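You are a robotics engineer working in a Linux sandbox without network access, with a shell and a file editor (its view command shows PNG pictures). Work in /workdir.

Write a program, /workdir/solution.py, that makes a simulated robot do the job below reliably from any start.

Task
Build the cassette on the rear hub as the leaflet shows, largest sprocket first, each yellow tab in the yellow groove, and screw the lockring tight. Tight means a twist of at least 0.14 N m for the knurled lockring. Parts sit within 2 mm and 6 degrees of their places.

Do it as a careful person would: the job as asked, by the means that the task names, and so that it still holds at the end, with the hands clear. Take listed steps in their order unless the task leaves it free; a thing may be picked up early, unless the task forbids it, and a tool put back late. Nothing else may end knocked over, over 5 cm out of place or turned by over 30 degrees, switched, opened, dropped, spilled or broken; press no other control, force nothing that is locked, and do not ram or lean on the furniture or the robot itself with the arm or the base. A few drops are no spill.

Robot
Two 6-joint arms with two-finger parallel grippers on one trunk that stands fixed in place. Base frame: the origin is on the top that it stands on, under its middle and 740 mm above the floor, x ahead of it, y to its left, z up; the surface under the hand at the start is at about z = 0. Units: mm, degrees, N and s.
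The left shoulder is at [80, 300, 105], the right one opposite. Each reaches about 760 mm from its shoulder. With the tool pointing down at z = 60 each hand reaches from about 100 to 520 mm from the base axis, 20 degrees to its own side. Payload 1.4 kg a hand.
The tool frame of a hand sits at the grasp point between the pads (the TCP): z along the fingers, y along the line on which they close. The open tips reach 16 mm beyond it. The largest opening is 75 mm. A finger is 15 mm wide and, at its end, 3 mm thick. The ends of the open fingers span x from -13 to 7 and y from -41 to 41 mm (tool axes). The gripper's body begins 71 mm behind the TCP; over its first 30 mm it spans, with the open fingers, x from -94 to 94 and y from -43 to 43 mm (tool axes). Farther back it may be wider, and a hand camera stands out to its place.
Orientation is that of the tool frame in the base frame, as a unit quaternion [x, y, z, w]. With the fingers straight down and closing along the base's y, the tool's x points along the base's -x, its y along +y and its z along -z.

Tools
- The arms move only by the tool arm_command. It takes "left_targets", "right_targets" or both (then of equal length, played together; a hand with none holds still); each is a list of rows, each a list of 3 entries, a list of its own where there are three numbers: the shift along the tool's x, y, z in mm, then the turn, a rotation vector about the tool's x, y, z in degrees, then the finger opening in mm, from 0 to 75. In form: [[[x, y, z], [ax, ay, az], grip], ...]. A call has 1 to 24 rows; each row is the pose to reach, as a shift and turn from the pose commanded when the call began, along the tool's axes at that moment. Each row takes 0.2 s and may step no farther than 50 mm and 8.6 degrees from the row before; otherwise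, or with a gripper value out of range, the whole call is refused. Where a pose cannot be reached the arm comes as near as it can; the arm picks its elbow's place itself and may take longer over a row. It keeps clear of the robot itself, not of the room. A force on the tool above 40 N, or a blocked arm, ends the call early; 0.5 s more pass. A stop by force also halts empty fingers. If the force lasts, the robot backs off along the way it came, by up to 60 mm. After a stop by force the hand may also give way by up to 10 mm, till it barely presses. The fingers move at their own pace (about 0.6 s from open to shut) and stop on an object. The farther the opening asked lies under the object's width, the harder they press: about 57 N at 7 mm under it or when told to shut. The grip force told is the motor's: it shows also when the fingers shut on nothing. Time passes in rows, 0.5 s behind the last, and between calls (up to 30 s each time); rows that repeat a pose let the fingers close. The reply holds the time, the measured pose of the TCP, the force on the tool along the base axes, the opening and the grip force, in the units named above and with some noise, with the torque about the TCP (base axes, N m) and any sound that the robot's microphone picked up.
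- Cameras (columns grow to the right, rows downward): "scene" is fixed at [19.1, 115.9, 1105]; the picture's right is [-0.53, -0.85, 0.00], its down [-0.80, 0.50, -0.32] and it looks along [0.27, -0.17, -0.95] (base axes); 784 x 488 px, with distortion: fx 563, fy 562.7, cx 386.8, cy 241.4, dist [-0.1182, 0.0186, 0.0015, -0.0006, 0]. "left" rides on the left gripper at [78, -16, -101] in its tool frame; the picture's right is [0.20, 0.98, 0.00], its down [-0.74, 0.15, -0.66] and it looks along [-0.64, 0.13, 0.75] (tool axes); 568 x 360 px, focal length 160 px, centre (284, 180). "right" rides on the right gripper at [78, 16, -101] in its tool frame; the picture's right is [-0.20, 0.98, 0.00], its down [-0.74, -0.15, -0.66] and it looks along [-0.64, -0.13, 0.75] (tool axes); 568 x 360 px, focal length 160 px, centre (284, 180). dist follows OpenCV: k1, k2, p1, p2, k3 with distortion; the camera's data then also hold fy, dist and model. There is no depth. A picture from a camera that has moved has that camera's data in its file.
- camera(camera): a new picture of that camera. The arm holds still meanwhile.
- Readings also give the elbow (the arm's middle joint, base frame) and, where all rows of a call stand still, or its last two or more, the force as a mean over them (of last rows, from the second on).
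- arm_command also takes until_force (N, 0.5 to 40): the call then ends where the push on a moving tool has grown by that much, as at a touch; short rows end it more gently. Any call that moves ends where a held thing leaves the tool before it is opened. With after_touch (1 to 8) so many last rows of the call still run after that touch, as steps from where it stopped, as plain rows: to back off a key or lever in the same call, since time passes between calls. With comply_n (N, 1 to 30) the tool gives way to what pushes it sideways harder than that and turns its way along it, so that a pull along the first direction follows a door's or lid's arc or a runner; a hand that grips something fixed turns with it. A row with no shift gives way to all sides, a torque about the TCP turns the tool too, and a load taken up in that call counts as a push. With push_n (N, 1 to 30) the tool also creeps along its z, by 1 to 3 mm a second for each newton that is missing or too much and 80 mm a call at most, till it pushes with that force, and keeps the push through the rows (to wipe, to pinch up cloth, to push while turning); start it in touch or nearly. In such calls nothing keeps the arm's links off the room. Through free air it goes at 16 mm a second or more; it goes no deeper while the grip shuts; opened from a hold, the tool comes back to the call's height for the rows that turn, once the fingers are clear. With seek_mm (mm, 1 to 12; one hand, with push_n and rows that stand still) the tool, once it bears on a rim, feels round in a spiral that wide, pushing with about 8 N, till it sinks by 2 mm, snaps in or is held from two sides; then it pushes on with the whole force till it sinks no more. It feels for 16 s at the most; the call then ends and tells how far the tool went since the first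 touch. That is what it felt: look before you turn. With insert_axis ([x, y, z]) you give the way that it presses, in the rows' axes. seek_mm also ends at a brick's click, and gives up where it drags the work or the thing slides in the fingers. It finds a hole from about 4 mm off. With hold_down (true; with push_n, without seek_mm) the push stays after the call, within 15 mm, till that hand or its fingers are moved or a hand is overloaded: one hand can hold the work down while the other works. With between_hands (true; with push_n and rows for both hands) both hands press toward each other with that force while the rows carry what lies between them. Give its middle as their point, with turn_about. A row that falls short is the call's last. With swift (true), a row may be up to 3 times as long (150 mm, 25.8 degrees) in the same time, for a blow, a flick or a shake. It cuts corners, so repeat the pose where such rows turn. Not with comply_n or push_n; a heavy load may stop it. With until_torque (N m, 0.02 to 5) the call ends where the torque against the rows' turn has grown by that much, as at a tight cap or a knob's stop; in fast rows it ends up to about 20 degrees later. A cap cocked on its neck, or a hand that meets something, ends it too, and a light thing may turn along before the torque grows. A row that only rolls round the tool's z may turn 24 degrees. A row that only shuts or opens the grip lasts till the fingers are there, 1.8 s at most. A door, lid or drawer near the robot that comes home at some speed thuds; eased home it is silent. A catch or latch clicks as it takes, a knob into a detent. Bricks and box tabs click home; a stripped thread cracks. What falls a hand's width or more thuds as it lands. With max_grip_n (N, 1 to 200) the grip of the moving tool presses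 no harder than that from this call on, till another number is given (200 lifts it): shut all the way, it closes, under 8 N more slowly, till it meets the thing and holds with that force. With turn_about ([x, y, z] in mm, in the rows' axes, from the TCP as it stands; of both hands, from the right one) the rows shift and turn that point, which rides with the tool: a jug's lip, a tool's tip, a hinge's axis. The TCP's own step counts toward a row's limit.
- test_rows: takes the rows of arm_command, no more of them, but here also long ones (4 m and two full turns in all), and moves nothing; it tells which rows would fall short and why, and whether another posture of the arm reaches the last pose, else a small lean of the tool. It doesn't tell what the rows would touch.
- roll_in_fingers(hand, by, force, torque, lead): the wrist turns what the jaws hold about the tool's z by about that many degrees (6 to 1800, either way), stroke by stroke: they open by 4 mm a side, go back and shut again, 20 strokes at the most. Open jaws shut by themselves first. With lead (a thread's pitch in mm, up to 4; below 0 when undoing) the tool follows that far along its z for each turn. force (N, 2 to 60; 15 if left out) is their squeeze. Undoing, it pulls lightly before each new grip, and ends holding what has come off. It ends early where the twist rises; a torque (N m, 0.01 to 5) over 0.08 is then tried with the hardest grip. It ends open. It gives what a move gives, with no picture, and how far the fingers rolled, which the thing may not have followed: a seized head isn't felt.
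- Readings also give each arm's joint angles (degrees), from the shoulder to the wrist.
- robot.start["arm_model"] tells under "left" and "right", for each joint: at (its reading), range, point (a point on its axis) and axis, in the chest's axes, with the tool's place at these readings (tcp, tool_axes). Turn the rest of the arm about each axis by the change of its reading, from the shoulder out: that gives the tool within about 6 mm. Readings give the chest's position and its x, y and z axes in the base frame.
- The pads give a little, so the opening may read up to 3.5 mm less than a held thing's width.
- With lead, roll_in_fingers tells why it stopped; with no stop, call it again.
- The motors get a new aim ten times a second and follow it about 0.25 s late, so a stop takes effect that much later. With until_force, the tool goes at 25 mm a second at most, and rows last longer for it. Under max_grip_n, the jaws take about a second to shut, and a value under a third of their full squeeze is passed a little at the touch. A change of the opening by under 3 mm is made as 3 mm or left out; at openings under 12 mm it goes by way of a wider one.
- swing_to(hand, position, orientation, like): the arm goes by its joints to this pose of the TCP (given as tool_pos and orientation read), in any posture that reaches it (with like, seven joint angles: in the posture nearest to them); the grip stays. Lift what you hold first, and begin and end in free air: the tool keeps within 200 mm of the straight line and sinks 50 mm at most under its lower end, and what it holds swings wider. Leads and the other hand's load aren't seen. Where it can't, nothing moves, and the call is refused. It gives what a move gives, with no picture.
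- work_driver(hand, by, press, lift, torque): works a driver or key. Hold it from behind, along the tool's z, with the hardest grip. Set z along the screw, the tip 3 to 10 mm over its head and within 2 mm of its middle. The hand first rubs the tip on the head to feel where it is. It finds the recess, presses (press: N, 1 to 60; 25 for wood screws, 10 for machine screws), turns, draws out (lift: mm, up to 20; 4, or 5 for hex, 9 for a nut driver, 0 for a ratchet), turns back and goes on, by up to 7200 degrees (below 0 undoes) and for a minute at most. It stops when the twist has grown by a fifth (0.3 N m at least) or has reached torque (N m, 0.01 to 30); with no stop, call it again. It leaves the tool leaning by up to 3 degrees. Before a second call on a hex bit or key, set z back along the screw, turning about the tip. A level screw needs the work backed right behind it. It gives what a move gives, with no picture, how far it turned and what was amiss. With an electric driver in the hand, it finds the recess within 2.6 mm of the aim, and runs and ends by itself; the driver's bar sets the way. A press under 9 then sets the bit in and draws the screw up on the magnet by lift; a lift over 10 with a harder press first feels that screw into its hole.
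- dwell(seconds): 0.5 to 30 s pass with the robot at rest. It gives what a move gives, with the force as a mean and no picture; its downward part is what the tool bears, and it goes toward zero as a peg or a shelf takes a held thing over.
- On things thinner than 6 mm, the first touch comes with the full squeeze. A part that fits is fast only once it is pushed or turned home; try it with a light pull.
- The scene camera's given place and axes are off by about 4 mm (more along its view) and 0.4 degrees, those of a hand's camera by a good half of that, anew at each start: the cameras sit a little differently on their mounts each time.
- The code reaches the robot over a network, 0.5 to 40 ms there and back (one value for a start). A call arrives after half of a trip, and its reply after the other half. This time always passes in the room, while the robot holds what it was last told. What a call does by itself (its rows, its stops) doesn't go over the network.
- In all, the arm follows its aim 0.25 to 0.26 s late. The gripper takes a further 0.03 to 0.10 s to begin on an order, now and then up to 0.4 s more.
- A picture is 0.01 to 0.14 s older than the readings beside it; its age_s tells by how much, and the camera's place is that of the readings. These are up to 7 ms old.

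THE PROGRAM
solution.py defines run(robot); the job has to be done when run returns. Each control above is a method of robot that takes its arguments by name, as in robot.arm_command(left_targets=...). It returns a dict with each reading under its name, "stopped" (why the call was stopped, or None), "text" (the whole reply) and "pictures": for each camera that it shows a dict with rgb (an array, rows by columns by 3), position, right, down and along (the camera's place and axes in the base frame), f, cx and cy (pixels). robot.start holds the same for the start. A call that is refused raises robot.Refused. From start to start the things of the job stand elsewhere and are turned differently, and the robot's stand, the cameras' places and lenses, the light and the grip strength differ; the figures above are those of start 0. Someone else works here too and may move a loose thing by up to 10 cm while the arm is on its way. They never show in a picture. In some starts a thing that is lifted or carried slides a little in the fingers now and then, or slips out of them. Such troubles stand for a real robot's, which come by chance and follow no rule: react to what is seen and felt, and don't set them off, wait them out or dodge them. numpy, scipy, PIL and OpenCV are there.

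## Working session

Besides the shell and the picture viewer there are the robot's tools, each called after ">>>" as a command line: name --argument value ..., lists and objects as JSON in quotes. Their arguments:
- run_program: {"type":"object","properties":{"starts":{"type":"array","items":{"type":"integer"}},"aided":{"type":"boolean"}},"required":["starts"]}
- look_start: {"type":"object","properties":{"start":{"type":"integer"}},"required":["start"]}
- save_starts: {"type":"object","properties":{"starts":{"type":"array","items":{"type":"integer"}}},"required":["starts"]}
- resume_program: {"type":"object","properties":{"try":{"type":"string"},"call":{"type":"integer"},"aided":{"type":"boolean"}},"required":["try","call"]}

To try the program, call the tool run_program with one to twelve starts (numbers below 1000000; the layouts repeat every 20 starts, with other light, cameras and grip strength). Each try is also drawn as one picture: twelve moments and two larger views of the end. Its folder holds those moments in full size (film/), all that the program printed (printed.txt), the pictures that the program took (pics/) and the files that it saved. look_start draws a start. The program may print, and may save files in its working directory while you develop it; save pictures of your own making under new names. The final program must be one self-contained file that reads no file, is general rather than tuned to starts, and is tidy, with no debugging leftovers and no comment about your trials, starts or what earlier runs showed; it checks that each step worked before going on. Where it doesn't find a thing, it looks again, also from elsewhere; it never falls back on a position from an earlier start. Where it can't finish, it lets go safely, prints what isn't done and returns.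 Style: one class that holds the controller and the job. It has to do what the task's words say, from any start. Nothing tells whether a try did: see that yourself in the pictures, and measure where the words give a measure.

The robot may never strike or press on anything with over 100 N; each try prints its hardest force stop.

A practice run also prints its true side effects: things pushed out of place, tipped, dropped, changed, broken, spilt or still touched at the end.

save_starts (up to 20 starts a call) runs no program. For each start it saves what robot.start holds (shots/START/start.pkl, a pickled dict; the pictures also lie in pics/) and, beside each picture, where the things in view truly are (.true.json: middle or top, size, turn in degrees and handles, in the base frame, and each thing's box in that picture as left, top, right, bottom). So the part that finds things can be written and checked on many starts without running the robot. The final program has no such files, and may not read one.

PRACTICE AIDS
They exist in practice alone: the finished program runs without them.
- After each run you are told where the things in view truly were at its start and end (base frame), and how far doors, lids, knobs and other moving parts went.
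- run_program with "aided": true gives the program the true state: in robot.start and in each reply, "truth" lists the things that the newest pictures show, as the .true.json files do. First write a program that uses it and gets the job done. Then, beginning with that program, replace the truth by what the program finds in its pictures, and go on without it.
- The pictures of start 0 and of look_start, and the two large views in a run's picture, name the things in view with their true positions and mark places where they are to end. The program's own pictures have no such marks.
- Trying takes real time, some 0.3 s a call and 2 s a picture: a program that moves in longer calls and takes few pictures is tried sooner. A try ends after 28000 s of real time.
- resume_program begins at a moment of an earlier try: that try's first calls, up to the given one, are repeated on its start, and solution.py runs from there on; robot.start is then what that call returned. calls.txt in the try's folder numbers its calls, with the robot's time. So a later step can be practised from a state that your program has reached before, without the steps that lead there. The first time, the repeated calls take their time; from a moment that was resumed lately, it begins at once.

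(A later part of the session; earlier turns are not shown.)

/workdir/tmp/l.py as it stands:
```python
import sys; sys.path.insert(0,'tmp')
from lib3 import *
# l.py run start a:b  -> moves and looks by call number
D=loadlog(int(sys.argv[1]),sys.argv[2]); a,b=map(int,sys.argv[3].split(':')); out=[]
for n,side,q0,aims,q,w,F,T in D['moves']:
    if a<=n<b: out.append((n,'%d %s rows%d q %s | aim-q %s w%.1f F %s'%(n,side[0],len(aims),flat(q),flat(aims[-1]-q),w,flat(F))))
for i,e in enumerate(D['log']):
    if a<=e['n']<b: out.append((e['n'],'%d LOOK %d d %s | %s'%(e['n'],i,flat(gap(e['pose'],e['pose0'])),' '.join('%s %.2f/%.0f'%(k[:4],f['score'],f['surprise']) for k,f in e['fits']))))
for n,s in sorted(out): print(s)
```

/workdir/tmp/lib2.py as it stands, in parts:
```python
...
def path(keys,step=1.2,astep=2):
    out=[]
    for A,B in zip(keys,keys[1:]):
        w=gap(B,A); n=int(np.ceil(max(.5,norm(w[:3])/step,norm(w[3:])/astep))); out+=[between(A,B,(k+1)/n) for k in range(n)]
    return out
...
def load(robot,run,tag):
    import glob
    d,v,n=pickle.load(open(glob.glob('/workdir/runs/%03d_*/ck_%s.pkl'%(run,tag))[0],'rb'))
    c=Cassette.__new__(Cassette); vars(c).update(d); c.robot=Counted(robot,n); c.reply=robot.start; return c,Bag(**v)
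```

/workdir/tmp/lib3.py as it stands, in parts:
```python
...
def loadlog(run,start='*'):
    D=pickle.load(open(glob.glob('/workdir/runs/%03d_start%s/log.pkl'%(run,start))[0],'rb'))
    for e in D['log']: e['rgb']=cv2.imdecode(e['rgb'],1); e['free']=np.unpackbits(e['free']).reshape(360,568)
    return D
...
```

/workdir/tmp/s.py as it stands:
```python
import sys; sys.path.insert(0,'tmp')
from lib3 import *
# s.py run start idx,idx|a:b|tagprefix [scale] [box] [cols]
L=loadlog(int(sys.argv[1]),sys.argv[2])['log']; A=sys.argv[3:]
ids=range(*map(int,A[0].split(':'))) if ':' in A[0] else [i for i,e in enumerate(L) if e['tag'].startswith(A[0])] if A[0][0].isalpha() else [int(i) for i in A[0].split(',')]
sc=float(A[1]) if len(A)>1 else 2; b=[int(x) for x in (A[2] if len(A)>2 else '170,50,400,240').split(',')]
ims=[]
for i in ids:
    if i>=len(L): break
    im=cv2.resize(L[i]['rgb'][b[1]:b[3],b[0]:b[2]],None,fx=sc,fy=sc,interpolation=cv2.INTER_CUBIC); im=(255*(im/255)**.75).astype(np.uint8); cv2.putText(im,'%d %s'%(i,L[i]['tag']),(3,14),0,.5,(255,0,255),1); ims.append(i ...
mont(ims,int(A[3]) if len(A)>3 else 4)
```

```bash
cd /workdir && python tmp/l.py 50 0 172:212 | cut -c1-130; python tmp/l.py 50 1 252:267 | cut -c1-150; python tmp/s.py 50 0 42,43,44,45,47,49 1.2 100,0,470,360 3; cp tmp/a.png tmp/b.png; python tmp/ov3.py 50 1 63,64,65 1.6 100,0,470,300
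```

```text
172 LOOK 41 d 1.2 -0.6 0.1 0.1 -0.0 -0.0 | 24-t 0.95/1
173 r rows2 q 47.9 54.5 44.9 62.5 101.1 32.2 | aim-q 0.3 -1.0 0.5 -0.8 -0.2 -0.1 w48.3 F 0.7 2.0 0.3
174 LOOK 42 d -0.0 -0.1 -0.7 -0.0 0.1 -0.0 | 24-t 0.95/3
175 r rows3 q 47.7 54.2 44.5 62.1 101.2 32.1 | aim-q 0.2 -1.1 0.2 -0.4 -0.0 -0.1 w48.3 F -1.1 -1.6 -0.6
176 r rows1 q 47.7 54.3 44.3 62.0 101.1 32.1 | aim-q 0.1 -0.2 -0.0 -0.1 0.1 0.1 w48.3 F -1.3 -2.1 -0.6
177 r rows3 q 47.5 54.0 44.2 62.7 100.9 32.3 | aim-q -0.2 0.2 -0.1 0.0 -0.4 0.4 w48.3 F -2.4 -2.7 -1.4
178 r rows3 q 47.8 54.5 43.5 62.5 101.0 32.4 | aim-q 0.4 0.7 0.4 -0.3 0.5 0.4 w48.3 F -0.3 0.2 0.2
179 r rows3 q 47.8 54.9 43.6 62.9 101.5 32.5 | aim-q 0.1 0.6 -0.3 0.2 0.1 0.4 w48.3 F -1.7 -2.8 -0.5
180 r rows3 q 47.7 54.8 43.4 63.1 101.2 32.4 | aim-q 0.2 -1.1 -0.1 0.1 -0.2 0.5 w48.3 F -1.9 -3.0 -1.3
181 r rows3 q 47.3 54.7 42.8 63.5 100.7 32.6 | aim-q -0.1 -0.1 0.4 -0.2 -0.3 0.5 w48.3 F -2.1 -1.6 -1.2
182 r rows3 q 47.7 55.3 42.4 63.2 101.0 32.5 | aim-q 0.5 0.6 0.1 0.1 0.6 0.6 w48.3 F 1.2 0.7 0.4
183 r rows3 q 47.4 55.2 42.6 63.3 100.8 32.7 | aim-q -0.1 -0.1 -0.4 0.6 -0.2 0.6 w48.3 F -0.3 -0.1 -0.9
184 r rows3 q 47.3 55.2 42.2 64.0 100.5 32.7 | aim-q -0.2 -0.3 0.1 -0.1 -0.3 0.7 w48.3 F 0.7 1.1 0.9
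185 r rows3 q 48.0 55.5 42.1 64.1 101.5 32.9 | aim-q 0.3 0.6 -0.1 -0.2 0.2 0.4 w48.3 F -1.6 -2.1 0.3
186 r rows3 q 47.4 55.4 41.5 64.3 100.8 32.8 | aim-q -0.2 -0.2 0.4 -0.4 -0.4 0.3 w48.3 F -0.7 0.5 -0.2
187 r rows3 q 47.8 55.4 42.2 64.1 101.4 33.1 | aim-q 0.4 1.1 -1.0 0.6 0.3 0.4 w48.3 F -3.7 -3.0 -1.2
188 r rows1 q 47.7 55.5 42.4 63.8 101.4 33.1 | aim-q 0.2 -0.2 -0.4 0.2 0.0 0.2 w48.3 F 3.0 1.3 -0.2
189 r rows3 q 47.7 55.5 41.7 64.4 101.5 33.1 | aim-q 0.1 -1.1 0.4 -0.3 -0.1 -0.2 w48.3 F 1.3 1.2 -0.8
190 r rows3 q 47.8 56.0 41.5 64.3 101.5 33.2 | aim-q 0.1 0.5 0.0 -0.1 0.0 0.5 w48.3 F -2.0 -1.8 -0.4
191 r rows3 q 47.7 56.0 40.6 65.0 101.4 33.3 | aim-q 0.1 -1.2 0.7 -0.4 0.1 0.4 w48.3 F 0.0 -0.5 -0.1
192 r rows3 q 47.7 56.8 39.6 65.6 101.4 33.3 | aim-q 0.1 0.2 0.7 -0.5 0.0 -0.3 w48.3 F -3.9 -3.7 -1.7
193 r rows1 q 47.7 56.7 38.9 65.7 101.4 33.3 | aim-q 0.1 -0.3 0.4 -0.4 0.1 0.1 w48.3 F -2.5 -1.8 -0.1
194 r rows3 q 47.6 57.5 37.8 66.5 101.5 33.5 | aim-q 0.1 0.2 0.9 -0.4 0.3 0.4 w48.3 F 0.1 -0.2 0.6
195 r rows6 q 47.6 58.0 36.3 67.3 101.4 33.6 | aim-q 0.1 -0.3 2.4 -1.1 0.4 0.3 w25.1 F 0.2 0.0 1.0
196 LOOK 43 d 1.7 -0.3 0.3 0.1 -0.1 -0.6 | 24-t 0.96/10
197 r rows4 q 47.7 57.8 37.1 66.8 101.4 33.8 | aim-q 0.1 -0.2 1.6 -0.6 0.5 0.1 w48.3 F 0.7 1.2 0.7
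198 LOOK 44 d 0.0 0.0 -0.2 -0.0 0.0 -0.1 | 24-t 0.97/2
199 r rows1 q 47.7 57.6 36.1 66.9 101.5 33.7 | aim-q 0.1 -0.2 0.7 -0.6 -0.1 0.2 w48.3 F -2.2 -2.4 -1.0
200 r rows6 q 47.8 57.8 35.7 67.2 101.5 33.8 | aim-q -0.0 -0.4 1.2 -0.9 -0.1 0.1 w25.1 F 0.1 0.0 -0.4
201 LOOK 45 d -0.0 -0.0 -0.0 -0.0 0.0 0.0 | 24-t 0.97/0
202 r rows4 q 47.7 57.7 36.4 66.8 101.5 33.7 | aim-q 0.1 -0.3 0.5 -0.4 -0.1 0.2 w48.3 F 0.3 0.9 0.6
203 LOOK 46 d -0.0 -0.0 0.0 -0.0 0.0 0.0 | 24-t 0.98/0
204 r rows1 q 47.6 57.5 36.2 66.5 101.5 33.7 | aim-q 0.2 -0.2 -0.1 -0.2 0.1 0.1 w48.3 F -3.6 -2.4 -0.7
205 r rows6 q 47.7 57.4 37.2 65.8 101.5 33.7 | aim-q 0.1 -0.1 -1.0 0.6 0.0 0.1 w25.1 F 1.8 0.9 0.7
206 LOOK 47 d -0.0 -0.0 -0.1 -0.0 0.0 -0.0 | 24-t 0.96/0
207 r rows4 q 47.8 57.7 34.8 67.2 101.6 33.9 | aim-q 0.0 -0.4 1.3 -0.8 -0.0 -0.0 w48.3 F 2.3 2.7 0.6
208 LOOK 48 d 0.0 0.0 0.0 0.0 -0.0 0.0 | 24-t 0.97/0
209 r rows1 q 47.7 57.6 33.8 67.3 101.5 33.7 | aim-q 0.2 -0.4 0.7 -0.6 0.1 0.3 w48.3 F 2.4 1.7 0.4
210 r rows6 q 47.7 57.5 33.2 67.6 101.5 33.8 | aim-q 0.2 -0.3 1.4 -0.8 0.1 0.2 w25.1 F -0.3 -2.1 -0.5
211 LOOK 49 d 0.0 -0.0 0.1 -0.0 -0.0 0.0 | 24-t 0.97/0
252 LOOK 62 d -1.9 2.4 -0.8 -0.8 -0.3 0.4 | held 0.73/0 slid 0.72/0 24-t 0.78/0 28-t 0.89/0 16-t 0.84/1 hub 0.65/1
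253 r rows4 q 46.6 20.1 70.1 69.3 100.4 -30.8 | aim-q -0.3 -1.1 0.8 -1.1 -0.0 0.1 w29.8 F 1.4 1.8 0.8
254 r rows2 q 46.9 18.0 74.4 66.2 100.4 -30.8 | aim-q 0.5 -1.2 0.7 -1.1 0.7 0.1 w29.8 F 1.0 0.4 -0.6
255 LOOK 63 d 0.7 -0.7 0.1 -0.2 -0.1 -0.2 | held 0.80/0 slid 0.80/0 24-t 0.78/1 hub 1.00/1 28-t 0.95/0 16-t 0.81/0
256 r rows3 q 46.9 18.2 74.3 66.2 100.0 -30.7 | aim-q 0.1 -0.4 -0.1 -0.9 -0.0 0.2 w29.8 F -0.2 -0.7 -1.4
257 r rows1 q 46.8 18.2 74.3 66.2 99.9 -30.6 | aim-q 0.1 -0.3 -0.3 -0.4 0.4 0.0 w29.8 F -0.1 -0.3 -0.4
258 r rows4 q 46.9 19.1 74.3 66.1 100.0 -30.6 | aim-q -0.0 0.3 -0.3 -0.2 0.2 0.1 w29.8 F -1.3 -1.3 -2.0
259 r rows4 q 46.6 18.5 75.4 64.7 100.2 -30.7 | aim-q -0.9 -0.7 0.2 -0.5 2.2 -0.8 w29.8 F -0.4 3.6 1.4
260 r rows10 q 46.7 20.5 72.7 67.1 99.8 -31.4 | aim-q -0.2 0.3 -0.3 -1.4 2.3 -1.3 w29.8 F -4.4 -2.2 -2.5
261 r rows7 q 46.5 19.0 74.9 65.2 99.9 -30.8 | aim-q -0.8 -0.6 0.2 -1.1 2.6 -0.7 w29.8 F -1.1 2.6 -0.9
262 r rows7 q 40.6 26.2 63.5 75.1 87.2 -32.3 | aim-q -0.8 0.8 -0.6 -0.8 1.0 -0.9 w29.8 F -1.4 1.4 2.0
263 LOOK 64 d -2.1 7.3 3.8 2.4 -0.6 1.2 | held 0.79/0 slid 0.79/0 24-t 0.65/15 hub 0.14/0 28-t 0.14/0 16-t 0.32/0
264 r rows8 q 46.9 21.1 71.7 68.0 100.6 -30.4 | aim-q 0.2 -0.8 0.2 -0.8 1.9 0.1 w29.8 F 0.4 0.9 -0.4
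265 r rows2 q 46.6 19.0 74.7 65.2 100.6 -30.4 | aim-q -0.5 -0.9 0.3 0.5 1.9 -0.1 w29.8 F 0.0 3.6 0.8
266 LOOK 65 d 1.1 -0.8 -1.3 0.1 -0.1 -1.0 | held 0.81/0 slid 0.81/0 24-t 0.60/4 28-t 0.21/0 16-t 0.30/0 hub 0.13/0
```

View /workdir/tmp/b.png

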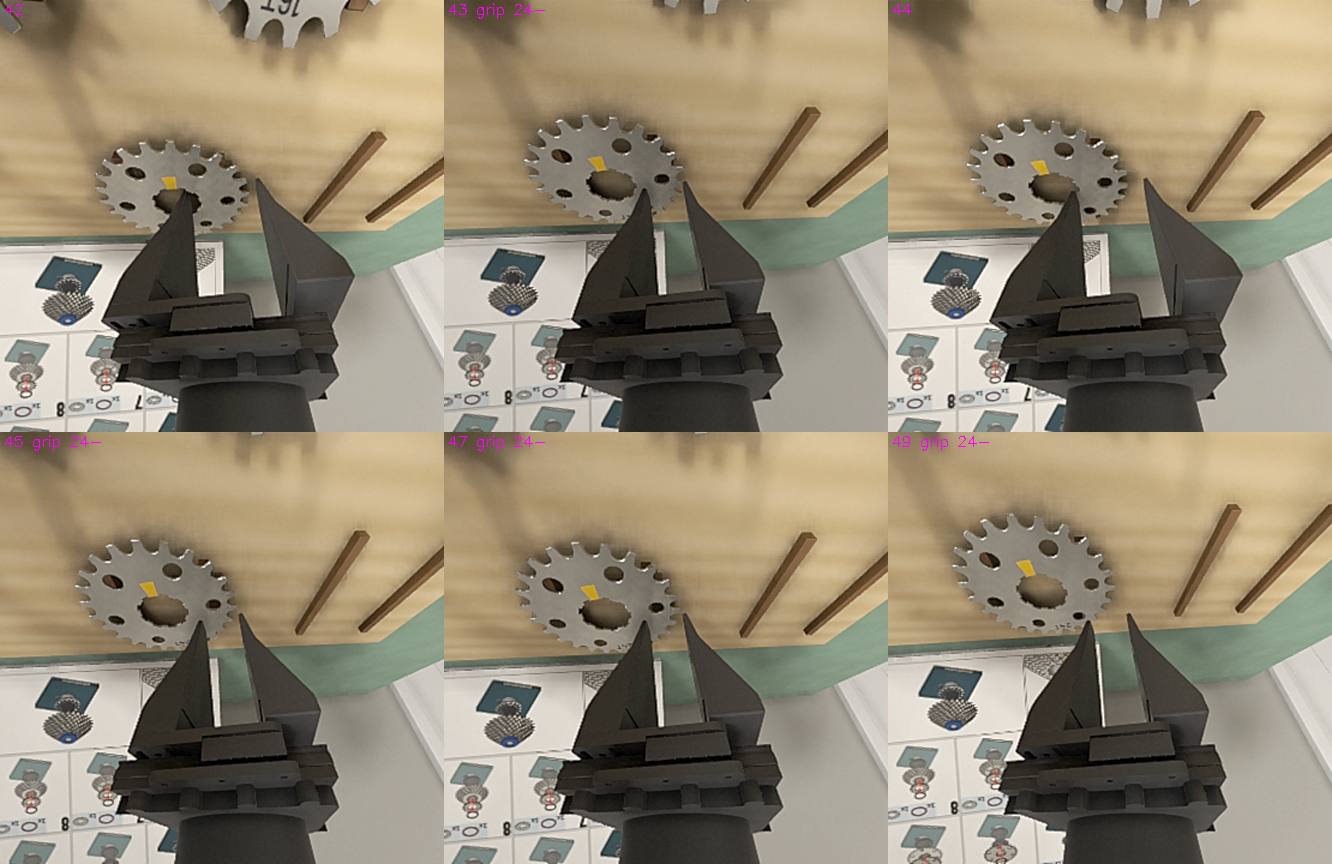

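View /workdir/tmp/a.png

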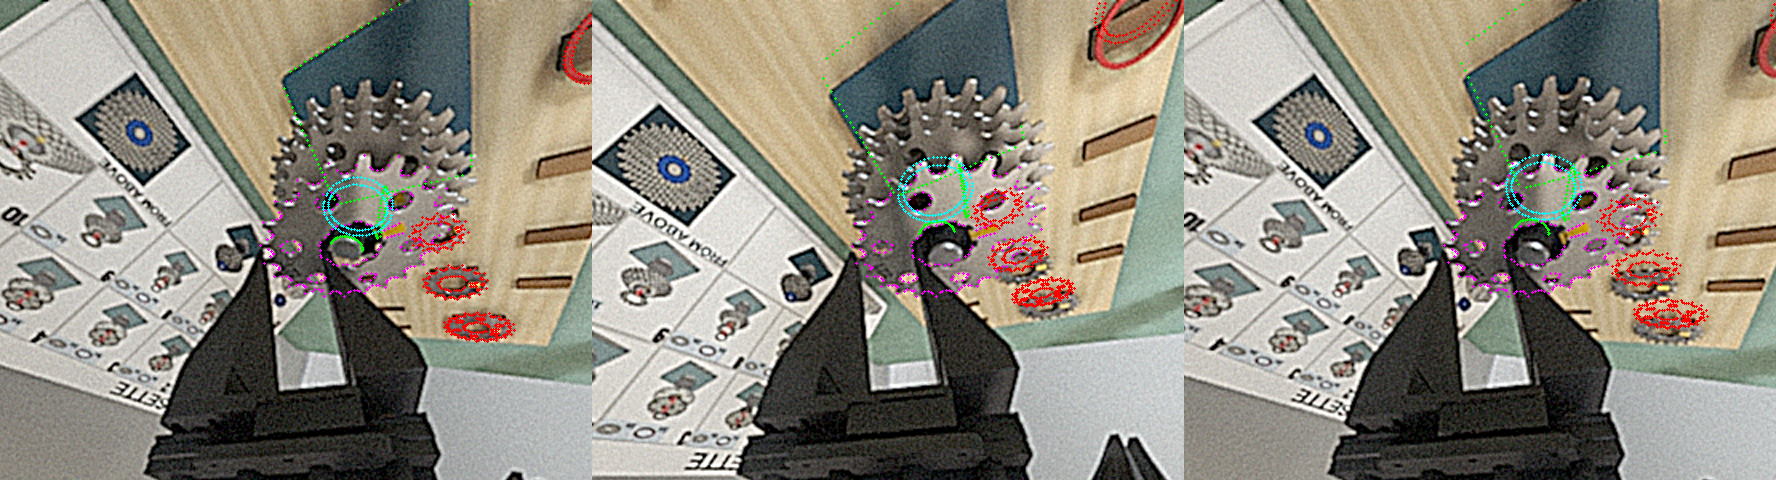

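```bash
cd /workdir && cat > tmp/still.py <<'E'
import sys; sys.path.insert(0,'tmp')
from lib3 import *
R=[]
for f in sorted(glob.glob('runs/0[45]*_start*/log.pkl')):
    D=pickle.load(open(f,'rb')); last={}
    for n,side,q0,aims,q,w,F,T in D['moves']:
        if side in last and abs(aims-last[side]).max()<1e-9: R.append((q[2],q[1],abs(q-q0)[2],abs(aims[-1]-q)[2],int(f[5:8]),n))
        last[side]=aims[-1]
R=np.array(R)
for a,b in zip((30,40,44,47,50,53,56,60,65,70,80,100),(40,44,47,50,53,56,60,65,70,80,100,180)):
    r=R[(R[:,0]>=a)&(R[:,0]<b)]
    if len(r): print(a,b,len(r),'J2 %.0f'%r[:,1].mean(),'dq3 med %.2f max %.2f'%(np.median(r[:,2]),r[:,2].max()),'aim-q %.2f'%np.median(r[:,3]))
E
python tmp/still.py
```

```text
30 40 30 J2 56 dq3 med 0.30 max 2.38 aim-q 0.59
40 44 16 J2 48 dq3 med 0.15 max 0.85 aim-q 0.42
44 47 8 J2 46 dq3 med 0.26 max 0.68 aim-q 0.31
47 50 6 J2 38 dq3 med 0.17 max 0.86 aim-q 0.86
50 53 8 J2 34 dq3 med 0.06 max 0.80 aim-q 0.57
53 56 6 J2 33 dq3 med 0.17 max 1.15 aim-q 0.78
56 60 19 J2 27 dq3 med 0.06 max 1.15 aim-q 0.40
60 65 45 J2 27 dq3 med 0.21 max 1.06 aim-q 0.65
65 70 12 J2 25 dq3 med 0.07 max 0.30 aim-q 0.35
70 80 153 J2 16 dq3 med 0.11 max 0.67 aim-q 0.23
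80 100 215 J2 4 dq3 med 0.12 max 0.54 aim-q 0.32
100 180 83 J2 -3 dq3 med 0.03 max 0.40 aim-q 0.18
```

```bash
cd /workdir && python tmp/l.py 50 13 29:56 | cut -c1-110; python - <<'E'
import sys; sys.path.insert(0,'tmp')
from lib3 import *
# for each pick: elbow angle, number of settle calls
for s in (0,1,2,5,6,9,13,18):
    D=loadlog(50,s); L=D['log']; out=[]
    for i,e in enumerate(L):
        if e['tag'].startswith('grip'): out.append((round(e['q'][2]),round(e['q'][1]),e['n']-L[i-1]['n']-2))
    print(s,' '.join('%d/%d:%d'%o for o in sorted(out)))
E
```

```text
29 r rows24 q 50.0 56.0 32.2 70.7 93.6 10.1 | aim-q -0.2 1.1 -0.9 0.6 -0.0 0.1 w56.2 F 0.3 1.5 0.9
30 LOOK 8 d -2.8 1.2 -1.5 -0.6 0.0 0.4 | 28-t 0.99/1 24-t 1.00/1
31 r rows5 q 49.3 54.4 45.5 61.4 93.5 10.3 | aim-q -0.3 -0.8 -0.1 -0.1 -0.2 0.1 w56.2 F 1.9 3.2 -0.7
32 LOOK 9 d 1.5 -0.9 -0.3 -0.1 -0.0 -0.2 | 28-t 0.90/2 24-t 0.96/2
33 r rows2 q 49.9 53.9 46.7 59.6 93.2 10.4 | aim-q 0.3 -1.4 1.5 -1.2 -0.1 0.1 w56.2 F 3.1 3.5 0.7
34 LOOK 10 d 0.3 -0.1 -0.3 -0.1 0.0 0.0 | 28-t 0.91/1 24-t 0.96/1
35 r rows3 q 49.8 54.1 46.6 59.6 93.3 10.2 | aim-q 0.1 1.0 -0.1 -0.2 0.0 -0.3 w56.2 F -0.1 0.0 0.2
36 r rows3 q 50.1 54.1 46.6 59.3 94.0 10.5 | aim-q 0.3 -0.0 -0.4 0.6 0.6 0.4 w56.2 F 0.7 -0.4 -0.4
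37 r rows3 q 49.8 54.3 46.3 60.1 93.7 10.6 | aim-q -0.3 -0.2 0.1 0.1 -0.1 0.2 w56.2 F -0.2 0.6 -0.2
38 r rows3 q 50.1 54.2 45.5 60.8 94.3 11.0 | aim-q 0.3 0.0 0.4 -0.2 0.5 0.2 w56.2 F -1.7 -1.1 -0.8
39 r rows3 q 49.7 54.7 45.4 60.8 93.7 10.7 | aim-q -0.4 1.1 -0.2 -0.6 -0.4 -0.6 w56.2 F -1.8 -1.5 0.0
40 r rows3 q 50.2 54.7 44.9 61.4 94.4 10.8 | aim-q 0.3 -0.1 0.3 -0.4 0.5 0.4 w56.2 F 1.5 0.3 0.4
41 r rows3 q 49.5 55.3 45.0 60.6 93.5 10.4 | aim-q -0.3 0.8 -0.4 0.1 -0.4 -0.5 w56.2 F -1.4 -2.2 -0.5
42 r rows3 q 49.5 55.1 43.9 61.3 93.2 9.8 | aim-q -0.0 -1.3 0.8 -0.4 -0.2 -0.2 w56.2 F 1.9 2.1 0.3
43 r rows3 q 49.7 55.5 43.8 61.5 93.3 9.8 | aim-q -0.1 1.0 -0.3 0.0 0.1 -0.1 w56.2 F 0.4 0.3 0.1
44 r rows3 q 50.0 55.5 43.3 62.0 93.8 10.3 | aim-q 0.4 -0.2 0.3 -0.1 0.7 0.5 w56.2 F -0.8 -2.3 -1.0
45 r rows3 q 49.6 55.5 43.5 61.7 93.2 9.7 | aim-q -0.4 1.3 -0.5 0.1 -0.3 -0.3 w56.2 F 0.8 -0.2 -0.4
46 r rows3 q 49.6 56.0 43.2 61.8 93.3 10.1 | aim-q -0.1 0.8 -0.0 0.0 0.0 0.2 w56.2 F -1.3 -2.6 -0.9
47 r rows1 q 49.6 55.8 43.3 61.7 93.3 10.1 | aim-q -0.0 0.0 -0.4 -0.1 0.2 -0.0 w56.2 F -1.4 -2.0 -1.6
48 r rows6 q 49.6 55.8 43.4 61.7 93.2 10.0 | aim-q -0.0 0.1 -0.4 0.0 0.3 0.0 w41.8 F -1.3 -1.0 -0.3
49 LOOK 11 d -0.0 -0.2 0.4 -0.1 0.0 -0.0 | 28-t 0.91/0 24-t 0.95/1
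50 r rows4 q 49.6 55.8 43.3 61.7 93.2 10.1 | aim-q 0.0 0.1 -0.4 -0.0 0.3 -0.0 w55.8 F -0.6 -1.6 -0.3
51 LOOK 12 d -0.1 -0.0 0.1 -0.0 0.0 0.0 | 28-t 0.90/0 24-t 0.96/1
52 r rows3 q 50.1 55.8 43.2 61.9 94.0 10.5 | aim-q 0.3 -0.1 -0.2 0.4 0.6 0.4 w55.8 F 1.4 0.3 0.2
53 r rows3 q 50.4 55.8 43.1 62.2 94.6 11.2 | aim-q 0.2 -0.0 -0.2 0.5 0.5 0.1 w55.8 F 1.0 -0.3 0.2
54 r rows3 q 49.7 56.3 42.4 62.6 93.5 10.2 | aim-q -0.4 0.7 0.4 -0.4 -0.4 -0.5 w55.8 F -0.7 -0.3 0.2
55 r rows3 q 50.0 56.2 42.3 62.7 93.9 10.4 | aim-q 0.3 -0.1 -0.2 0.4 0.5 0.4 w55.8 F 0.9 0.3 0.3
0 30/62:20 30/62:20 33/58:1 35/59:1 35/59:1 35/59:20 36/58:1 36/58:20 36/58:20 36/59:7 36/59:20 37/57:1 40/57:20 41/56:8 41/56:20 42/56:9 44/54:20 44/55:11 46/53:10 47/53:3 82/32:6 86/30:12 92/26:1 102/22:2 104/18:2 121/4:4 121/4:12 137/-14:4
1 80/34:1 82/33:12 86/31:8 90/28:2 118/7:4 132/-6:1 142/-20:1
2 79/35:2 84/32:6 87/30:9 91/27:13 93/26:6 115/9:4 125/0:1 127/-1:1 132/-7:3 138/-13:3 143/-22:1
5 63/44:3 84/33:2 85/32:5 86/31:3 86/31:3 91/27:2 95/24:20 96/24:5
6 53/50:2 62/45:4 83/33:2 87/31:6 90/28:2 90/28:3 97/23:3 97/24:5
9 79/35:5 79/35:6 79/36:1 82/33:6 87/30:1 89/28:11 120/6:1 133/-7:1 139/-15:1
13 30/63:20 31/62:1 36/59:20 43/56:13
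18 93/26:6 93/26:7 93/26:11 96/24:3 99/22:1 105/17:2 121/5:1 124/2:3 134/-9:3 134/-8:1 136/-12:1 137/-13:1 138/-14:1 143/-21:3 144/-23:1 146/-27:8
```

```bash
cd /workdir && for a in "6 37:44" "6 199:207" "6 218:225" "0 386:390" "0 704:709" "9 300:322" ; do echo "== $a"; python tmp/l.py 50 $a | cut -c1-125; done; python - <<'E'
import sys; sys.path.insert(0,'tmp')
from lib3 import *
print([(s,max(m[5] for m in loadlog(50,s)['moves'])) for s in (0,)])
E
grep -h "finger_force" runs/050_start6/*.txt | head -2
```

```text
== 6 37:44
37 l rows3 q 2.7 23.5 97.2 45.4 69.4 -52.8 | aim-q -0.2 -0.1 -0.1 0.1 -0.7 0.0 w56.0 F -1.2 0.3 0.1
38 l rows1 q 2.7 23.3 97.4 45.1 69.3 -52.8 | aim-q 0.0 0.1 -0.4 0.2 -0.1 0.0 w56.0 F 1.5 0.3 0.3
39 l rows6 q 2.7 23.4 97.4 45.3 69.3 -52.8 | aim-q 0.0 0.0 -0.3 -0.0 -0.1 0.1 w41.8 F 1.3 -0.4 0.3
40 LOOK 11 d 0.5 0.0 -0.2 0.0 0.0 -0.1 | 28-t 0.85/2 16-t 0.68/0 24-t 0.52/0
41 l rows4 q 2.7 23.2 95.1 48.1 69.2 -52.9 | aim-q 0.0 -1.4 -0.8 0.4 -0.1 0.2 w41.8 F -0.2 0.0 -2.1
43 l rows3 q 2.7 21.0 80.0 64.7 69.2 -52.9 | aim-q -0.0 0.0 -0.1 0.1 -0.0 -0.0 w33.0 F -0.7 -0.4 0.4
== 6 199:207
199 l rows1 q 23.1 30.6 86.5 42.8 73.9 -34.8 | aim-q -0.1 0.1 -0.1 -0.2 -0.1 -0.0 w47.8 F -1.4 -0.4 0.2
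200 l rows3 q 23.7 30.7 86.5 42.9 74.5 -34.8 | aim-q 0.2 0.0 -0.1 0.3 0.1 -0.6 w47.8 F -0.5 0.0 0.7
201 l rows1 q 23.6 30.7 86.4 42.9 74.3 -34.8 | aim-q 0.0 0.1 -0.2 -0.2 0.0 -0.0 w47.8 F -0.5 0.9 0.4
202 l rows6 q 23.6 30.6 86.6 42.7 74.4 -34.7 | aim-q -0.0 0.1 -0.3 0.1 -0.1 -0.2 w33.6 F -1.1 0.2 -0.3
203 LOOK 50 d 0.3 0.1 -0.2 -0.0 0.0 -0.2 | 24-t 0.90/0 12-t 0.77/1
204 l rows4 q 23.5 30.6 83.9 46.0 74.4 -34.7 | aim-q 0.0 -1.4 -0.3 0.0 -0.0 -0.1 w33.6 F -0.5 0.6 -1.6
206 l rows3 q 23.4 37.3 36.6 85.3 74.2 -34.7 | aim-q 0.0 -0.3 0.5 -0.4 0.1 0.1 w24.8 F 0.3 -0.3 1.0
== 6 218:225
218 l rows3 q 22.4 32.9 83.1 44.4 73.4 -35.1 | aim-q -0.3 -0.4 0.1 -0.6 -0.5 -0.1 w48.0 F 0.6 -0.1 0.1
219 l rows1 q 22.6 32.8 83.2 44.3 73.3 -35.0 | aim-q -0.2 -0.4 0.0 -0.2 -0.1 -0.1 w48.0 F 0.0 0.5 -0.3
220 l rows6 q 22.5 32.8 83.2 44.4 73.3 -35.1 | aim-q -0.1 -0.4 0.1 -0.3 -0.0 0.1 w33.8 F 1.4 0.3 0.5
221 LOOK 55 d 0.1 -0.1 -0.1 0.1 0.0 -0.1 | 24-t 0.86/1 12-t 0.79/0
222 l rows4 q 22.6 31.9 81.0 47.6 73.3 -35.2 | aim-q -0.2 -1.3 -0.5 -0.1 -0.2 0.1 w33.8 F 1.1 -0.3 -1.2
224 l rows3 q 36.0 40.5 31.8 85.8 73.9 -29.4 | aim-q 0.0 -1.2 0.6 -0.6 -0.1 0.2 w25.0 F 1.2 -0.5 1.3
== 0 386:390
386 r rows3 q 47.6 58.5 36.5 68.0 97.9 23.5 | aim-q 0.1 1.3 -1.8 1.1 -0.1 -0.2 w47.9 F -1.7 -2.2 -0.1
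387 r rows6 q 47.6 58.9 35.6 68.6 97.8 23.4 | aim-q 0.1 0.8 -0.9 0.5 -0.0 -0.1 w33.8 F -1.4 -0.8 0.5
388 LOOK 67 d -0.6 1.3 -0.2 0.0 0.1 -0.7 | 24-t 0.96/11
== 0 704:709
704 r rows1 q 64.2 56.4 40.7 58.7 94.0 6.5 | aim-q 0.0 -0.2 -0.5 0.1 0.1 0.1 w39.5 F -0.3 -0.1 -1.0
705 r rows6 q 64.2 56.4 40.6 58.7 94.0 6.5 | aim-q 0.0 -0.3 -0.4 0.1 0.1 0.0 w25.5 F -0.5 -0.3 0.3
706 LOOK 130 d 0.2 -0.0 -0.2 0.0 0.0 -0.0 | 20-t 0.87/0 16-t 0.94/0
707 r rows4 q 64.2 57.2 35.7 62.4 94.0 6.4 | aim-q 0.1 1.0 -1.7 1.0 0.1 0.1 w25.5 F -2.3 -3.8 -2.1
== 9 300:322
300 r rows3 q 13.3 32.9 81.9 59.7 77.9 -78.7 | aim-q 0.1 0.4 0.1 -0.3 0.3 0.1 w43.9 F -0.3 -0.8 -0.2
301 r rows1 q 13.3 32.9 81.8 59.8 78.0 -78.7 | aim-q 0.1 -0.3 0.2 -0.5 -0.0 0.1 w43.9 F 0.3 0.1 -0.5
302 r rows6 q 13.3 32.8 81.9 59.7 78.0 -78.6 | aim-q -0.0 -0.2 0.1 -0.4 -0.0 0.0 w29.7 F 0.9 0.1 0.5
303 LOOK 74 d -0.6 -0.0 0.1 -0.1 0.1 -0.2 | 22-t 0.89/2 14-t 0.70/1 lock 0.65/0
304 r rows4 q 13.4 32.6 79.3 62.2 78.0 -78.6 | aim-q -0.0 -1.3 -0.4 0.3 0.1 0.0 w29.7 F -1.3 0.5 -1.3
305 r rows16 q 40.4 32.2 46.9 86.5 84.4 -34.9 | aim-q -0.3 0.3 0.9 -0.5 -0.0 0.2 w29.7 F -1.0 -0.7 -0.9
306 r rows6 q 49.0 21.5 65.2 71.7 104.0 -31.3 | aim-q 0.4 -1.4 0.9 -1.0 0.8 0.3 w29.7 F 1.3 0.8 0.2
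307 LOOK 75 d -0.7 0.7 -2.6 -0.6 -0.2 0.3 | held 0.61/0 slid 0.61/0 24-t 0.67/0 28-t 0.89/1 16-t 0.72/3 hub 0.75/0
308 r rows3 q 48.6 19.8 69.4 67.9 104.0 -31.3 | aim-q -0.2 -1.2 1.2 -1.2 -0.0 -0.0 w29.7 F 0.5 1.2 0.8
309 r rows3 q 49.2 18.0 73.8 64.9 104.3 -31.1 | aim-q 0.4 -1.3 0.9 -1.1 0.5 0.3 w29.7 F 2.3 0.8 1.1
310 LOOK 76 d 0.0 0.6 0.3 0.0 -0.0 0.1 | held 0.62/0 slid 0.61/0 24-t 0.75/1 hub 1.00/0 28-t 0.88/0 16-t 0.69/0
311 r rows1 q 49.3 18.0 74.1 64.3 104.3 -31.1 | aim-q 0.0 -0.5 -0.1 -0.2 0.3 0.1 w29.7 F 1.0 2.1 -0.4
312 r rows3 q 49.3 17.7 74.1 64.4 104.3 -31.1 | aim-q 0.1 -1.2 0.3 -0.1 0.2 -0.2 w29.7 F 0.6 1.7 -0.2
313 r rows3 q 49.3 17.7 75.0 64.2 104.2 -31.3 | aim-q 0.1 0.4 -0.6 0.3 0.4 -0.0 w29.7 F 0.1 -0.5 -0.7
314 r rows3 q 49.3 16.9 75.5 63.4 104.5 -31.3 | aim-q 0.1 -0.9 -0.2 -0.4 0.5 0.1 w29.7 F 1.9 1.5 -0.7
315 r rows1 q 49.4 16.7 75.7 63.1 104.7 -31.2 | aim-q 0.0 -0.1 0.1 -0.1 0.0 0.0 w29.7 F 0.8 1.8 -0.2
316 r rows3 q 49.4 16.7 76.4 63.1 104.4 -31.2 | aim-q 0.1 0.5 -0.4 0.2 -0.1 -0.2 w29.7 F 0.7 0.2 -0.1
317 r rows3 q 49.3 16.2 76.5 62.2 104.5 -31.3 | aim-q 0.1 -0.9 0.2 -0.4 0.1 -0.2 w29.7 F 1.6 1.8 0.3
318 r rows1 q 49.3 16.2 76.8 62.0 104.5 -31.3 | aim-q 0.1 -0.3 -0.0 -0.1 0.3 0.0 w29.7 F 1.3 0.9 1.1
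319 r rows4 q 49.3 16.9 77.0 62.1 104.3 -31.3 | aim-q 0.1 0.5 0.2 -0.3 0.4 0.0 w29.7 F -0.5 -1.2 -0.2
320 r rows4 q 48.6 19.7 73.2 65.2 103.8 -31.2 | aim-q -0.9 0.2 0.1 -0.3 2.3 -0.9 w29.7 F -3.6 -1.3 -0.3
[(0, 74.9)]
```

```bash
cd /workdir && cat tmp/c.py tmp/w.py; python tmp/c.py 50 18 66:98
```

```text
import sys; sys.path.insert(0,'tmp')
from lib3 import *
# c.py run start [a:b] : believed vs true pose of held part (hub-relative, base axes)
L=loadlog(int(sys.argv[1]),sys.argv[2])['log']; a,b=map(int,sys.argv[3].split(':')) if len(sys.argv)>3 else (0,999)
for i,e in list(enumerate(L))[a:b]:
    if not e['held']: continue
    T=e['truth']; T=T.get('things',[]) if isinstance(T,dict) else T
    t=sprocket(int(e['held'][:2]),4.3 if e['held'][:2]=='12' else 1.8) if e['held'][0].isdigit() else spacer() if e['held']=='spacer' else lockring()
    c=[x for x in T if x['name'].startswith(truename(t))]; H=e['things'][0][1]
    if not c: continue
    c=max(c,key=lambda x:x['centre'][2]); h=np.array([50*round(H[0,3]/50)+.3,50*round((H[1,3]+130)/50)-130-.2,140.8])
    P=e['pose']@inv(e['mount'])@e['hold']; bb=apply(P,[0,0,-t.thick/2])-H[:3,3]
    f=dict(e['fits'])
    print(i,e['n'],e['held'][:3],'bel',flat(bb),'yaw %.1f tilt %.1f'%(wrap(yaw_of(P)-yaw_of(H)),tilt_of(P)),'| true',flat(c['centre']-h),c['yaw']+90,c['tilt'],'| w %.1f sc %.2f %.2f'%(e['width'],f['held']['score'],f['slid']['score']),'slid',flat(six(inv(f['held']['M'])@f['slid']['M'])))
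import sys; sys.path.insert(0,'tmp')
from lib3 import *
# w.py run start a:b : held part's underside (hub axes: x towards groove) after each move, and its aim
D=loadlog(int(sys.argv[1]),sys.argv[2]); a,b=map(int,sys.argv[3].split(':')); L=D['log']; A={x['side']:Bag(**x) for x in D['arms']}
for n,side,q0,aims,q,w,F,T in D['moves']:
    if not a<=n<b: continue
    e=[e for e in L if e['n']<n and e['side']==side][-1]
    if not e['held']: continue
    th=4.3 if e['held'][:2]=='12' else 2.5 if e['held']=='spacer' else 1.8
    H=e['things'][0][1]; f=lambda q:six(inv(H)@forward(A[side],q+e['offset'],e['hold']@pose(z=-th))[0])
    print(n,len(aims),'at',flat(f(q)),'| aim',flat(f(aims[-1])),'| aim-q',flat(aims[-1]-q),'| F',flat(H[:3,:3].T@F),'w',w)
67 277 22- bel -2.2 1.5 28.6 yaw 0.1 tilt 19.6 | true -1.3 1.2 29.2 -1.0 20 | w 29.8 sc 0.75 0.75 slid 0.0 0.2 0.2 0.1 -0.1 0.0
68 280 22- bel -5.4 -1.1 9.2 yaw -0.2 tilt 20.0 | true -4.3 -0.8 9.2 -1.0 20 | w 29.8 sc 0.77 0.77 slid 0.0 0.1 0.1 0.0 -0.0 0.0
69 287 22- bel -1.5 0.4 1.1 yaw -0.2 tilt 5.0 | true -1.3 0.2 1.2 -1.0 5 | w 29.8 sc 0.78 0.78 slid 0.0 -0.1 -0.0 -0.0 0.0 0.0
70 290 22- bel -1.6 1.4 8.5 yaw -0.5 tilt 20.4 | true -0.3 1.2 8.2 -2.0 21 | w 29.8 sc 0.74 0.74 slid -0.0 0.0 0.0 -0.0 -0.0 -0.0
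71 303 22- bel -1.0 1.1 0.9 yaw 0.0 tilt 5.8 | true -0.3 1.2 1.2 0.0 6 | w 29.8 sc 0.77 0.77 slid 0.0 -0.0 -0.0 0.0 -0.0 0.1
72 306 22- bel -3.2 -2.9 8.4 yaw -0.3 tilt 20.1 | true -2.3 -2.8 8.2 -1.0 21 | w 29.8 sc 0.73 0.73 slid -0.0 0.2 0.2 0.1 -0.1 0.0
73 314 22- bel -1.6 0.3 1.1 yaw -0.2 tilt 5.9 | true -0.3 0.2 1.2 0.0 6 | w 29.8 sc 0.78 0.78 slid 0.0 -0.1 -0.0 -0.0 0.0 0.0
74 317 22- bel -3.4 1.8 7.8 yaw -0.5 tilt 20.0 | true -2.3 2.2 7.2 -1.0 20 | w 29.8 sc 0.74 0.74 slid -0.0 0.1 0.1 0.0 -0.0 0.0
75 326 22- bel -0.8 1.3 0.8 yaw 0.1 tilt 7.2 | true -0.3 1.2 1.2 0.0 8 | w 29.8 sc 0.77 0.76 slid -0.0 -0.1 -0.1 0.1 -0.1 0.0
76 330 22- bel 96.1 -185.7 -94.9 yaw 15.9 tilt 1.2 | true 91.7 -187.8 -94.8 16.0 1 | w 29.8 sc 0.84 0.84 slid 0.0 0.0 0.0 0.0 0.0 0.0
81 357 22- bel -2.3 1.7 27.3 yaw -0.1 tilt 19.7 | true -1.3 2.2 27.2 -1.0 20 | w 29.8 sc 0.75 0.75 slid -0.0 0.3 0.2 0.1 -0.1 -0.0
82 360 22- bel -3.8 -1.3 9.8 yaw -0.4 tilt 20.3 | true -2.3 -1.8 9.2 -1.0 21 | w 29.8 sc 0.75 0.75 slid 0.0 0.1 0.1 0.0 -0.0 0.0
83 368 22- bel -1.5 0.5 0.9 yaw -0.1 tilt 5.4 | true -0.3 0.2 1.2 0.0 6 | w 29.8 sc 0.80 0.80 slid 0.0 -0.0 -0.0 0.0 0.0 0.0
84 371 22- bel -0.6 2.2 7.6 yaw -0.7 tilt 20.3 | true 0.7 2.2 7.2 -2.0 21 | w 29.8 sc 0.71 0.71 slid -0.0 0.1 0.1 0.0 0.0 -0.0
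85 380 22- bel -0.8 1.4 0.8 yaw 0.0 tilt 8.1 | true 0.7 1.2 1.2 0.0 8 | w 29.8 sc 0.78 0.78 slid 0.0 0.0 -0.2 0.2 0.0 0.1
86 383 22- bel -3.7 -2.9 8.8 yaw -0.3 tilt 19.9 | true -2.3 -2.8 9.2 -1.0 20 | w 29.8 sc 0.72 0.72 slid -0.0 0.1 0.1 0.0 0.0 -0.0
87 393 22- bel -1.6 0.6 1.0 yaw 0.5 tilt 6.1 | true -0.3 0.2 1.2 0.0 6 | w 29.8 sc 0.77 0.77 slid 0.0 -0.1 -0.1 -0.0 0.0 0.0
88 396 22- bel -2.5 1.8 7.1 yaw -0.3 tilt 20.0 | true -1.3 1.2 7.2 -1.0 20 | w 29.8 sc 0.73 0.73 slid -0.0 -0.0 -0.0 -0.0 0.0 -0.0
89 405 22- bel -1.7 0.6 1.0 yaw 0.4 tilt 6.0 | true -0.3 0.2 1.2 0.0 6 | w 29.8 sc 0.77 0.78 slid 0.0 -0.1 -0.1 -0.0 -0.0 0.0
90 409 22- bel 96.2 -184.9 -93.2 yaw 16.0 tilt 1.1 | true 91.7 -186.8 -93.8 16.0 1 | w 29.8 sc 0.86 0.86 slid 0.0 0.1 0.1 0.0 0.0 -0.0
95 432 22- bel -3.6 2.1 30.9 yaw -0.2 tilt 19.8 | true -2.3 2.2 31.2 -1.0 20 | w 29.8 sc 0.77 0.77 slid 0.0 0.2 0.2 0.1 -0.1 0.0
96 435 22- bel -3.9 -1.4 11.1 yaw -0.5 tilt 20.1 | true -2.3 -1.8 11.2 -2.0 21 | w 29.8 sc 0.75 0.75 slid 0.0 0.2 0.2 0.1 -0.1 0.0
97 444 22- bel -0.1 -0.0 1.1 yaw -0.2 tilt 6.5 | true 1.7 -0.8 1.2 0.0 7 | w 29.8 sc 0.82 0.82 slid 0.0 -0.1 -0.1 -0.0 0.0 0.0
```

```bash
cd /workdir && cat tmp/land.py; python tmp/w.py 50 18 281:288 | cut -c1-150; echo; python tmp/w.py 50 18 307:315| cut -c1-150; echo; python tmp/w.py 50 18 436:445| cut -c1-150
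```

```text
import numpy as np,cv2,sys
G=2.0  # tangential clearance deg
def tooth(a,extra):
    a=abs((a+180)%360-180); return (a<15+extra)|((abs((a+20)%40-20)<10+extra)&(a>20))
A,R=np.meshgrid(np.arange(0,360,.5),np.r_[16.12,16.4,16.9,17.42,17.8,18.4,19.2,20,21]); m=(R>17.4)|tooth(A,0); A,R=A[m],R[m]
def rest(x,y,tilt,low,yaw=0):
    u,v=R*np.cos(np.radians(A+yaw-low)),R*np.sin(np.radians(A+yaw-low)); t=np.radians(tilt)
    X,Y=x+u*np.cos(t),y+v; r=np.hypot(X,Y); o=(r<15.8)|((r<17.1)&~tooth(np.degrees(np.arctan2(Y,X))+low,G))
    return (u[o]*np.sin(t)).max() if o.any() else -9
ims=[]; xs=np.arange(-.5,6,.1); ys=np.arange(-4.5,4.51,.1)
for tilt,low,yaw in ((20,20,0),(20,20,1.5),(20,20,-1.5),(20,20,3),(20,62,0),(20,14,0),(20,26,0),(14,20,0)):
    Z=np.array([[rest(x,y,tilt,low,yaw) for y in ys] for x in xs])/np.sin(np.radians(tilt))/17
    im=cv2.applyColorMap(((Z.clip(-.3,1.1)+.3)/1.4*255).astype(np.uint8),cv2.COLORMAP_TURBO); im=cv2.resize(im,None,fx=5,fy=5,interpolation=0)
    for k in range(5,65,10): cv2.line(im,(0,k*5+2),(8,k*5+2),(255,255,255)); cv2.putText(im,str(k//10),(10,k*5+8),0,.4,(255,255,255))
    for k in range(5,90,10): cv2.line(im,(k*5+2,315),(k*5+2,325),(255,255,255))
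    cv2.putText(im,'t%d low%d yaw%g'%(tilt,low,yaw),(90,14),0,.5,(255,255,255)); ims.append(cv2.copyMakeBorder(im,2,2,2,2,0))
cv2.imwrite('tmp/a.png',np.vstack([np.hstack(ims[:4]),np.hstack(ims[4:])]))
281 1 at 4.9 0.6 8.0 6.5 19.1 -0.2 | aim 4.0 -0.6 11.2 6.1 19.6 -0.5 | aim-q 0.1 -0.2 -0.4 -0.0 0.3 0.2 | F -0.0 -0.1 -0.1 w 29.8
282 4 at 4.4 -0.6 3.8 6.8 19.0 -0.2 | aim 2.2 -1.3 0.7 7.3 18.7 -0.3 | aim-q -0.2 0.9 -0.5 0.1 0.1 0.0 | F -0.7 0.6 -0.1 w 29.8
283 4 at 0.9 0.2 -0.3 7.1 18.7 -0.4 | aim -10.0 9.3 -3.2 8.9 20.0 -1.1 | aim-q -1.2 0.3 0.6 -0.7 1.9 -1.0 | F 3.8 -0.9 0.9 w 29.8
284 10 at 0.9 -0.0 -0.5 7.4 17.8 0.5 | aim -12.8 4.3 1.0 8.9 20.1 0.3 | aim-q -0.7 0.9 -1.0 -0.5 2.4 -1.4 | F 3.6 1.0 -0.2 w 29.8
285 7 at 0.9 0.2 -0.1 6.4 18.5 0.0 | aim -11.2 8.1 4.6 7.7 21.0 -1.4 | aim-q -0.9 -0.2 -0.3 -0.3 2.7 -0.4 | F 3.0 -1.7 -1.3 w 29.8
286 7 at 0.1 0.6 -0.8 2.1 4.9 -0.5 | aim -11.9 4.8 -3.5 3.1 6.7 -0.8 | aim-q -0.7 0.7 -0.3 -0.9 1.8 -1.0 | F 3.8 0.1 -0.1 w 29.8

307 3 at 5.4 1.3 8.9 5.9 18.9 -0.2 | aim 5.3 0.0 15.0 4.7 19.4 -0.3 | aim-q -0.1 -0.9 -0.1 -0.3 -0.4 -0.1 | F -0.5 -1.1 -1.5 w 29.8
308 1 at 5.4 1.2 8.8 5.9 18.9 -0.1 | aim 4.3 0.5 11.5 5.5 19.3 -0.5 | aim-q -0.0 -0.2 -0.3 -0.1 0.1 0.2 | F -0.9 -0.3 -0.8 w 29.8
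309 4 at 4.6 1.0 3.4 6.7 18.3 -0.1 | aim 3.5 -0.6 0.5 7.0 18.2 -0.1 | aim-q 0.1 0.7 -0.2 -0.2 0.1 0.1 | F 0.1 0.4 0.6 w 29.8
310 4 at 1.0 0.2 2.0 6.7 19.0 -0.2 | aim -9.7 9.9 -3.4 9.1 20.0 -0.9 | aim-q -1.1 0.9 0.3 -0.2 2.0 -1.0 | F 2.2 -1.3 2.5 w 29.8
311 10 at 1.2 0.0 0.0 7.4 17.8 0.8 | aim -12.0 5.5 0.7 9.3 19.9 0.5 | aim-q -0.7 0.9 -0.8 -0.3 2.5 -1.4 | F 3.5 0.2 1.1 w 29.8
312 7 at 1.0 0.1 0.2 6.5 18.4 0.0 | aim -10.8 8.6 4.2 7.9 20.9 -1.4 | aim-q -0.8 -0.2 -0.1 -0.4 2.7 -0.6 | F 0.8 -2.0 0.4 w 29.8
313 7 at 0.6 0.6 -0.1 2.0 5.7 -0.5 | aim -10.2 5.2 -3.3 3.5 6.9 -0.5 | aim-q -0.7 1.1 -0.8 -0.2 1.5 -1.3 | F 1.9 0.1 -0.4 w 29.8

436 3 at 4.5 1.5 9.6 6.8 19.0 -0.3 | aim 4.5 0.0 7.0 7.0 18.5 0.3 | aim-q -0.0 0.7 -0.4 0.1 -0.5 -0.5 | F -0.1 -0.8 -0.6 w 29.8
437 3 at 4.7 1.2 7.2 7.0 18.7 -0.2 | aim 3.7 -1.7 6.7 6.7 18.5 0.4 | aim-q -0.0 0.6 -0.6 -0.1 -0.5 -0.5 | F 0.6 1.2 -0.0 w 29.8
438 1 at 4.2 1.3 7.3 6.9 18.8 -0.3 | aim 2.9 -0.2 10.6 6.5 19.3 -0.4 | aim-q 0.0 -0.1 -0.6 0.0 0.1 -0.0 | F 0.7 0.8 -1.8 w 29.8
439 4 at 3.3 -0.0 4.1 7.2 18.6 -0.2 | aim 1.6 -1.1 1.5 7.6 18.4 -0.3 | aim-q -0.0 0.8 -0.4 0.1 0.2 0.0 | F 0.3 -0.0 -0.0 w 29.8
440 4 at -0.5 1.1 3.2 6.4 19.1 -0.3 | aim -10.0 10.1 7.2 7.9 21.0 -1.0 | aim-q -0.9 -0.3 -0.1 0.0 2.2 -1.0 | F 1.6 -3.6 0.1 w 29.8
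441 10 at -0.5 0.2 1.2 7.2 18.3 0.6 | aim -11.8 3.5 1.1 9.1 20.1 1.0 | aim-q -0.4 1.2 -1.1 -0.1 2.3 -1.6 | F 3.5 0.0 0.6 w 29.8
442 7 at -0.8 0.7 1.4 6.5 18.8 -0.2 | aim -11.6 7.7 5.7 7.7 20.9 -1.5 | aim-q -0.8 -0.1 -0.4 -0.2 2.4 -0.3 | F 3.1 0.0 -1.9 w 29.8
443 7 at -1.2 0.8 -0.5 2.2 6.4 -0.3 | aim -11.6 4.8 -3.0 3.4 7.3 -0.3 | aim-q -0.8 1.2 -1.1 0.0 1.2 -1.1 | F 4.0 0.6 -1.5 w 29.8
```

```bash
cd /workdir && sed -i 's/for tilt,low,yaw in .*/for tilt,low,yaw in ((20,20,0),(20,20,1.5),(20,62,0),(20,100,0),(20,0,0),(20,40,0),(20,80,0),(20,180,0)):/' tmp/land.py && python tmp/land.py
```

```text
(no output)
```

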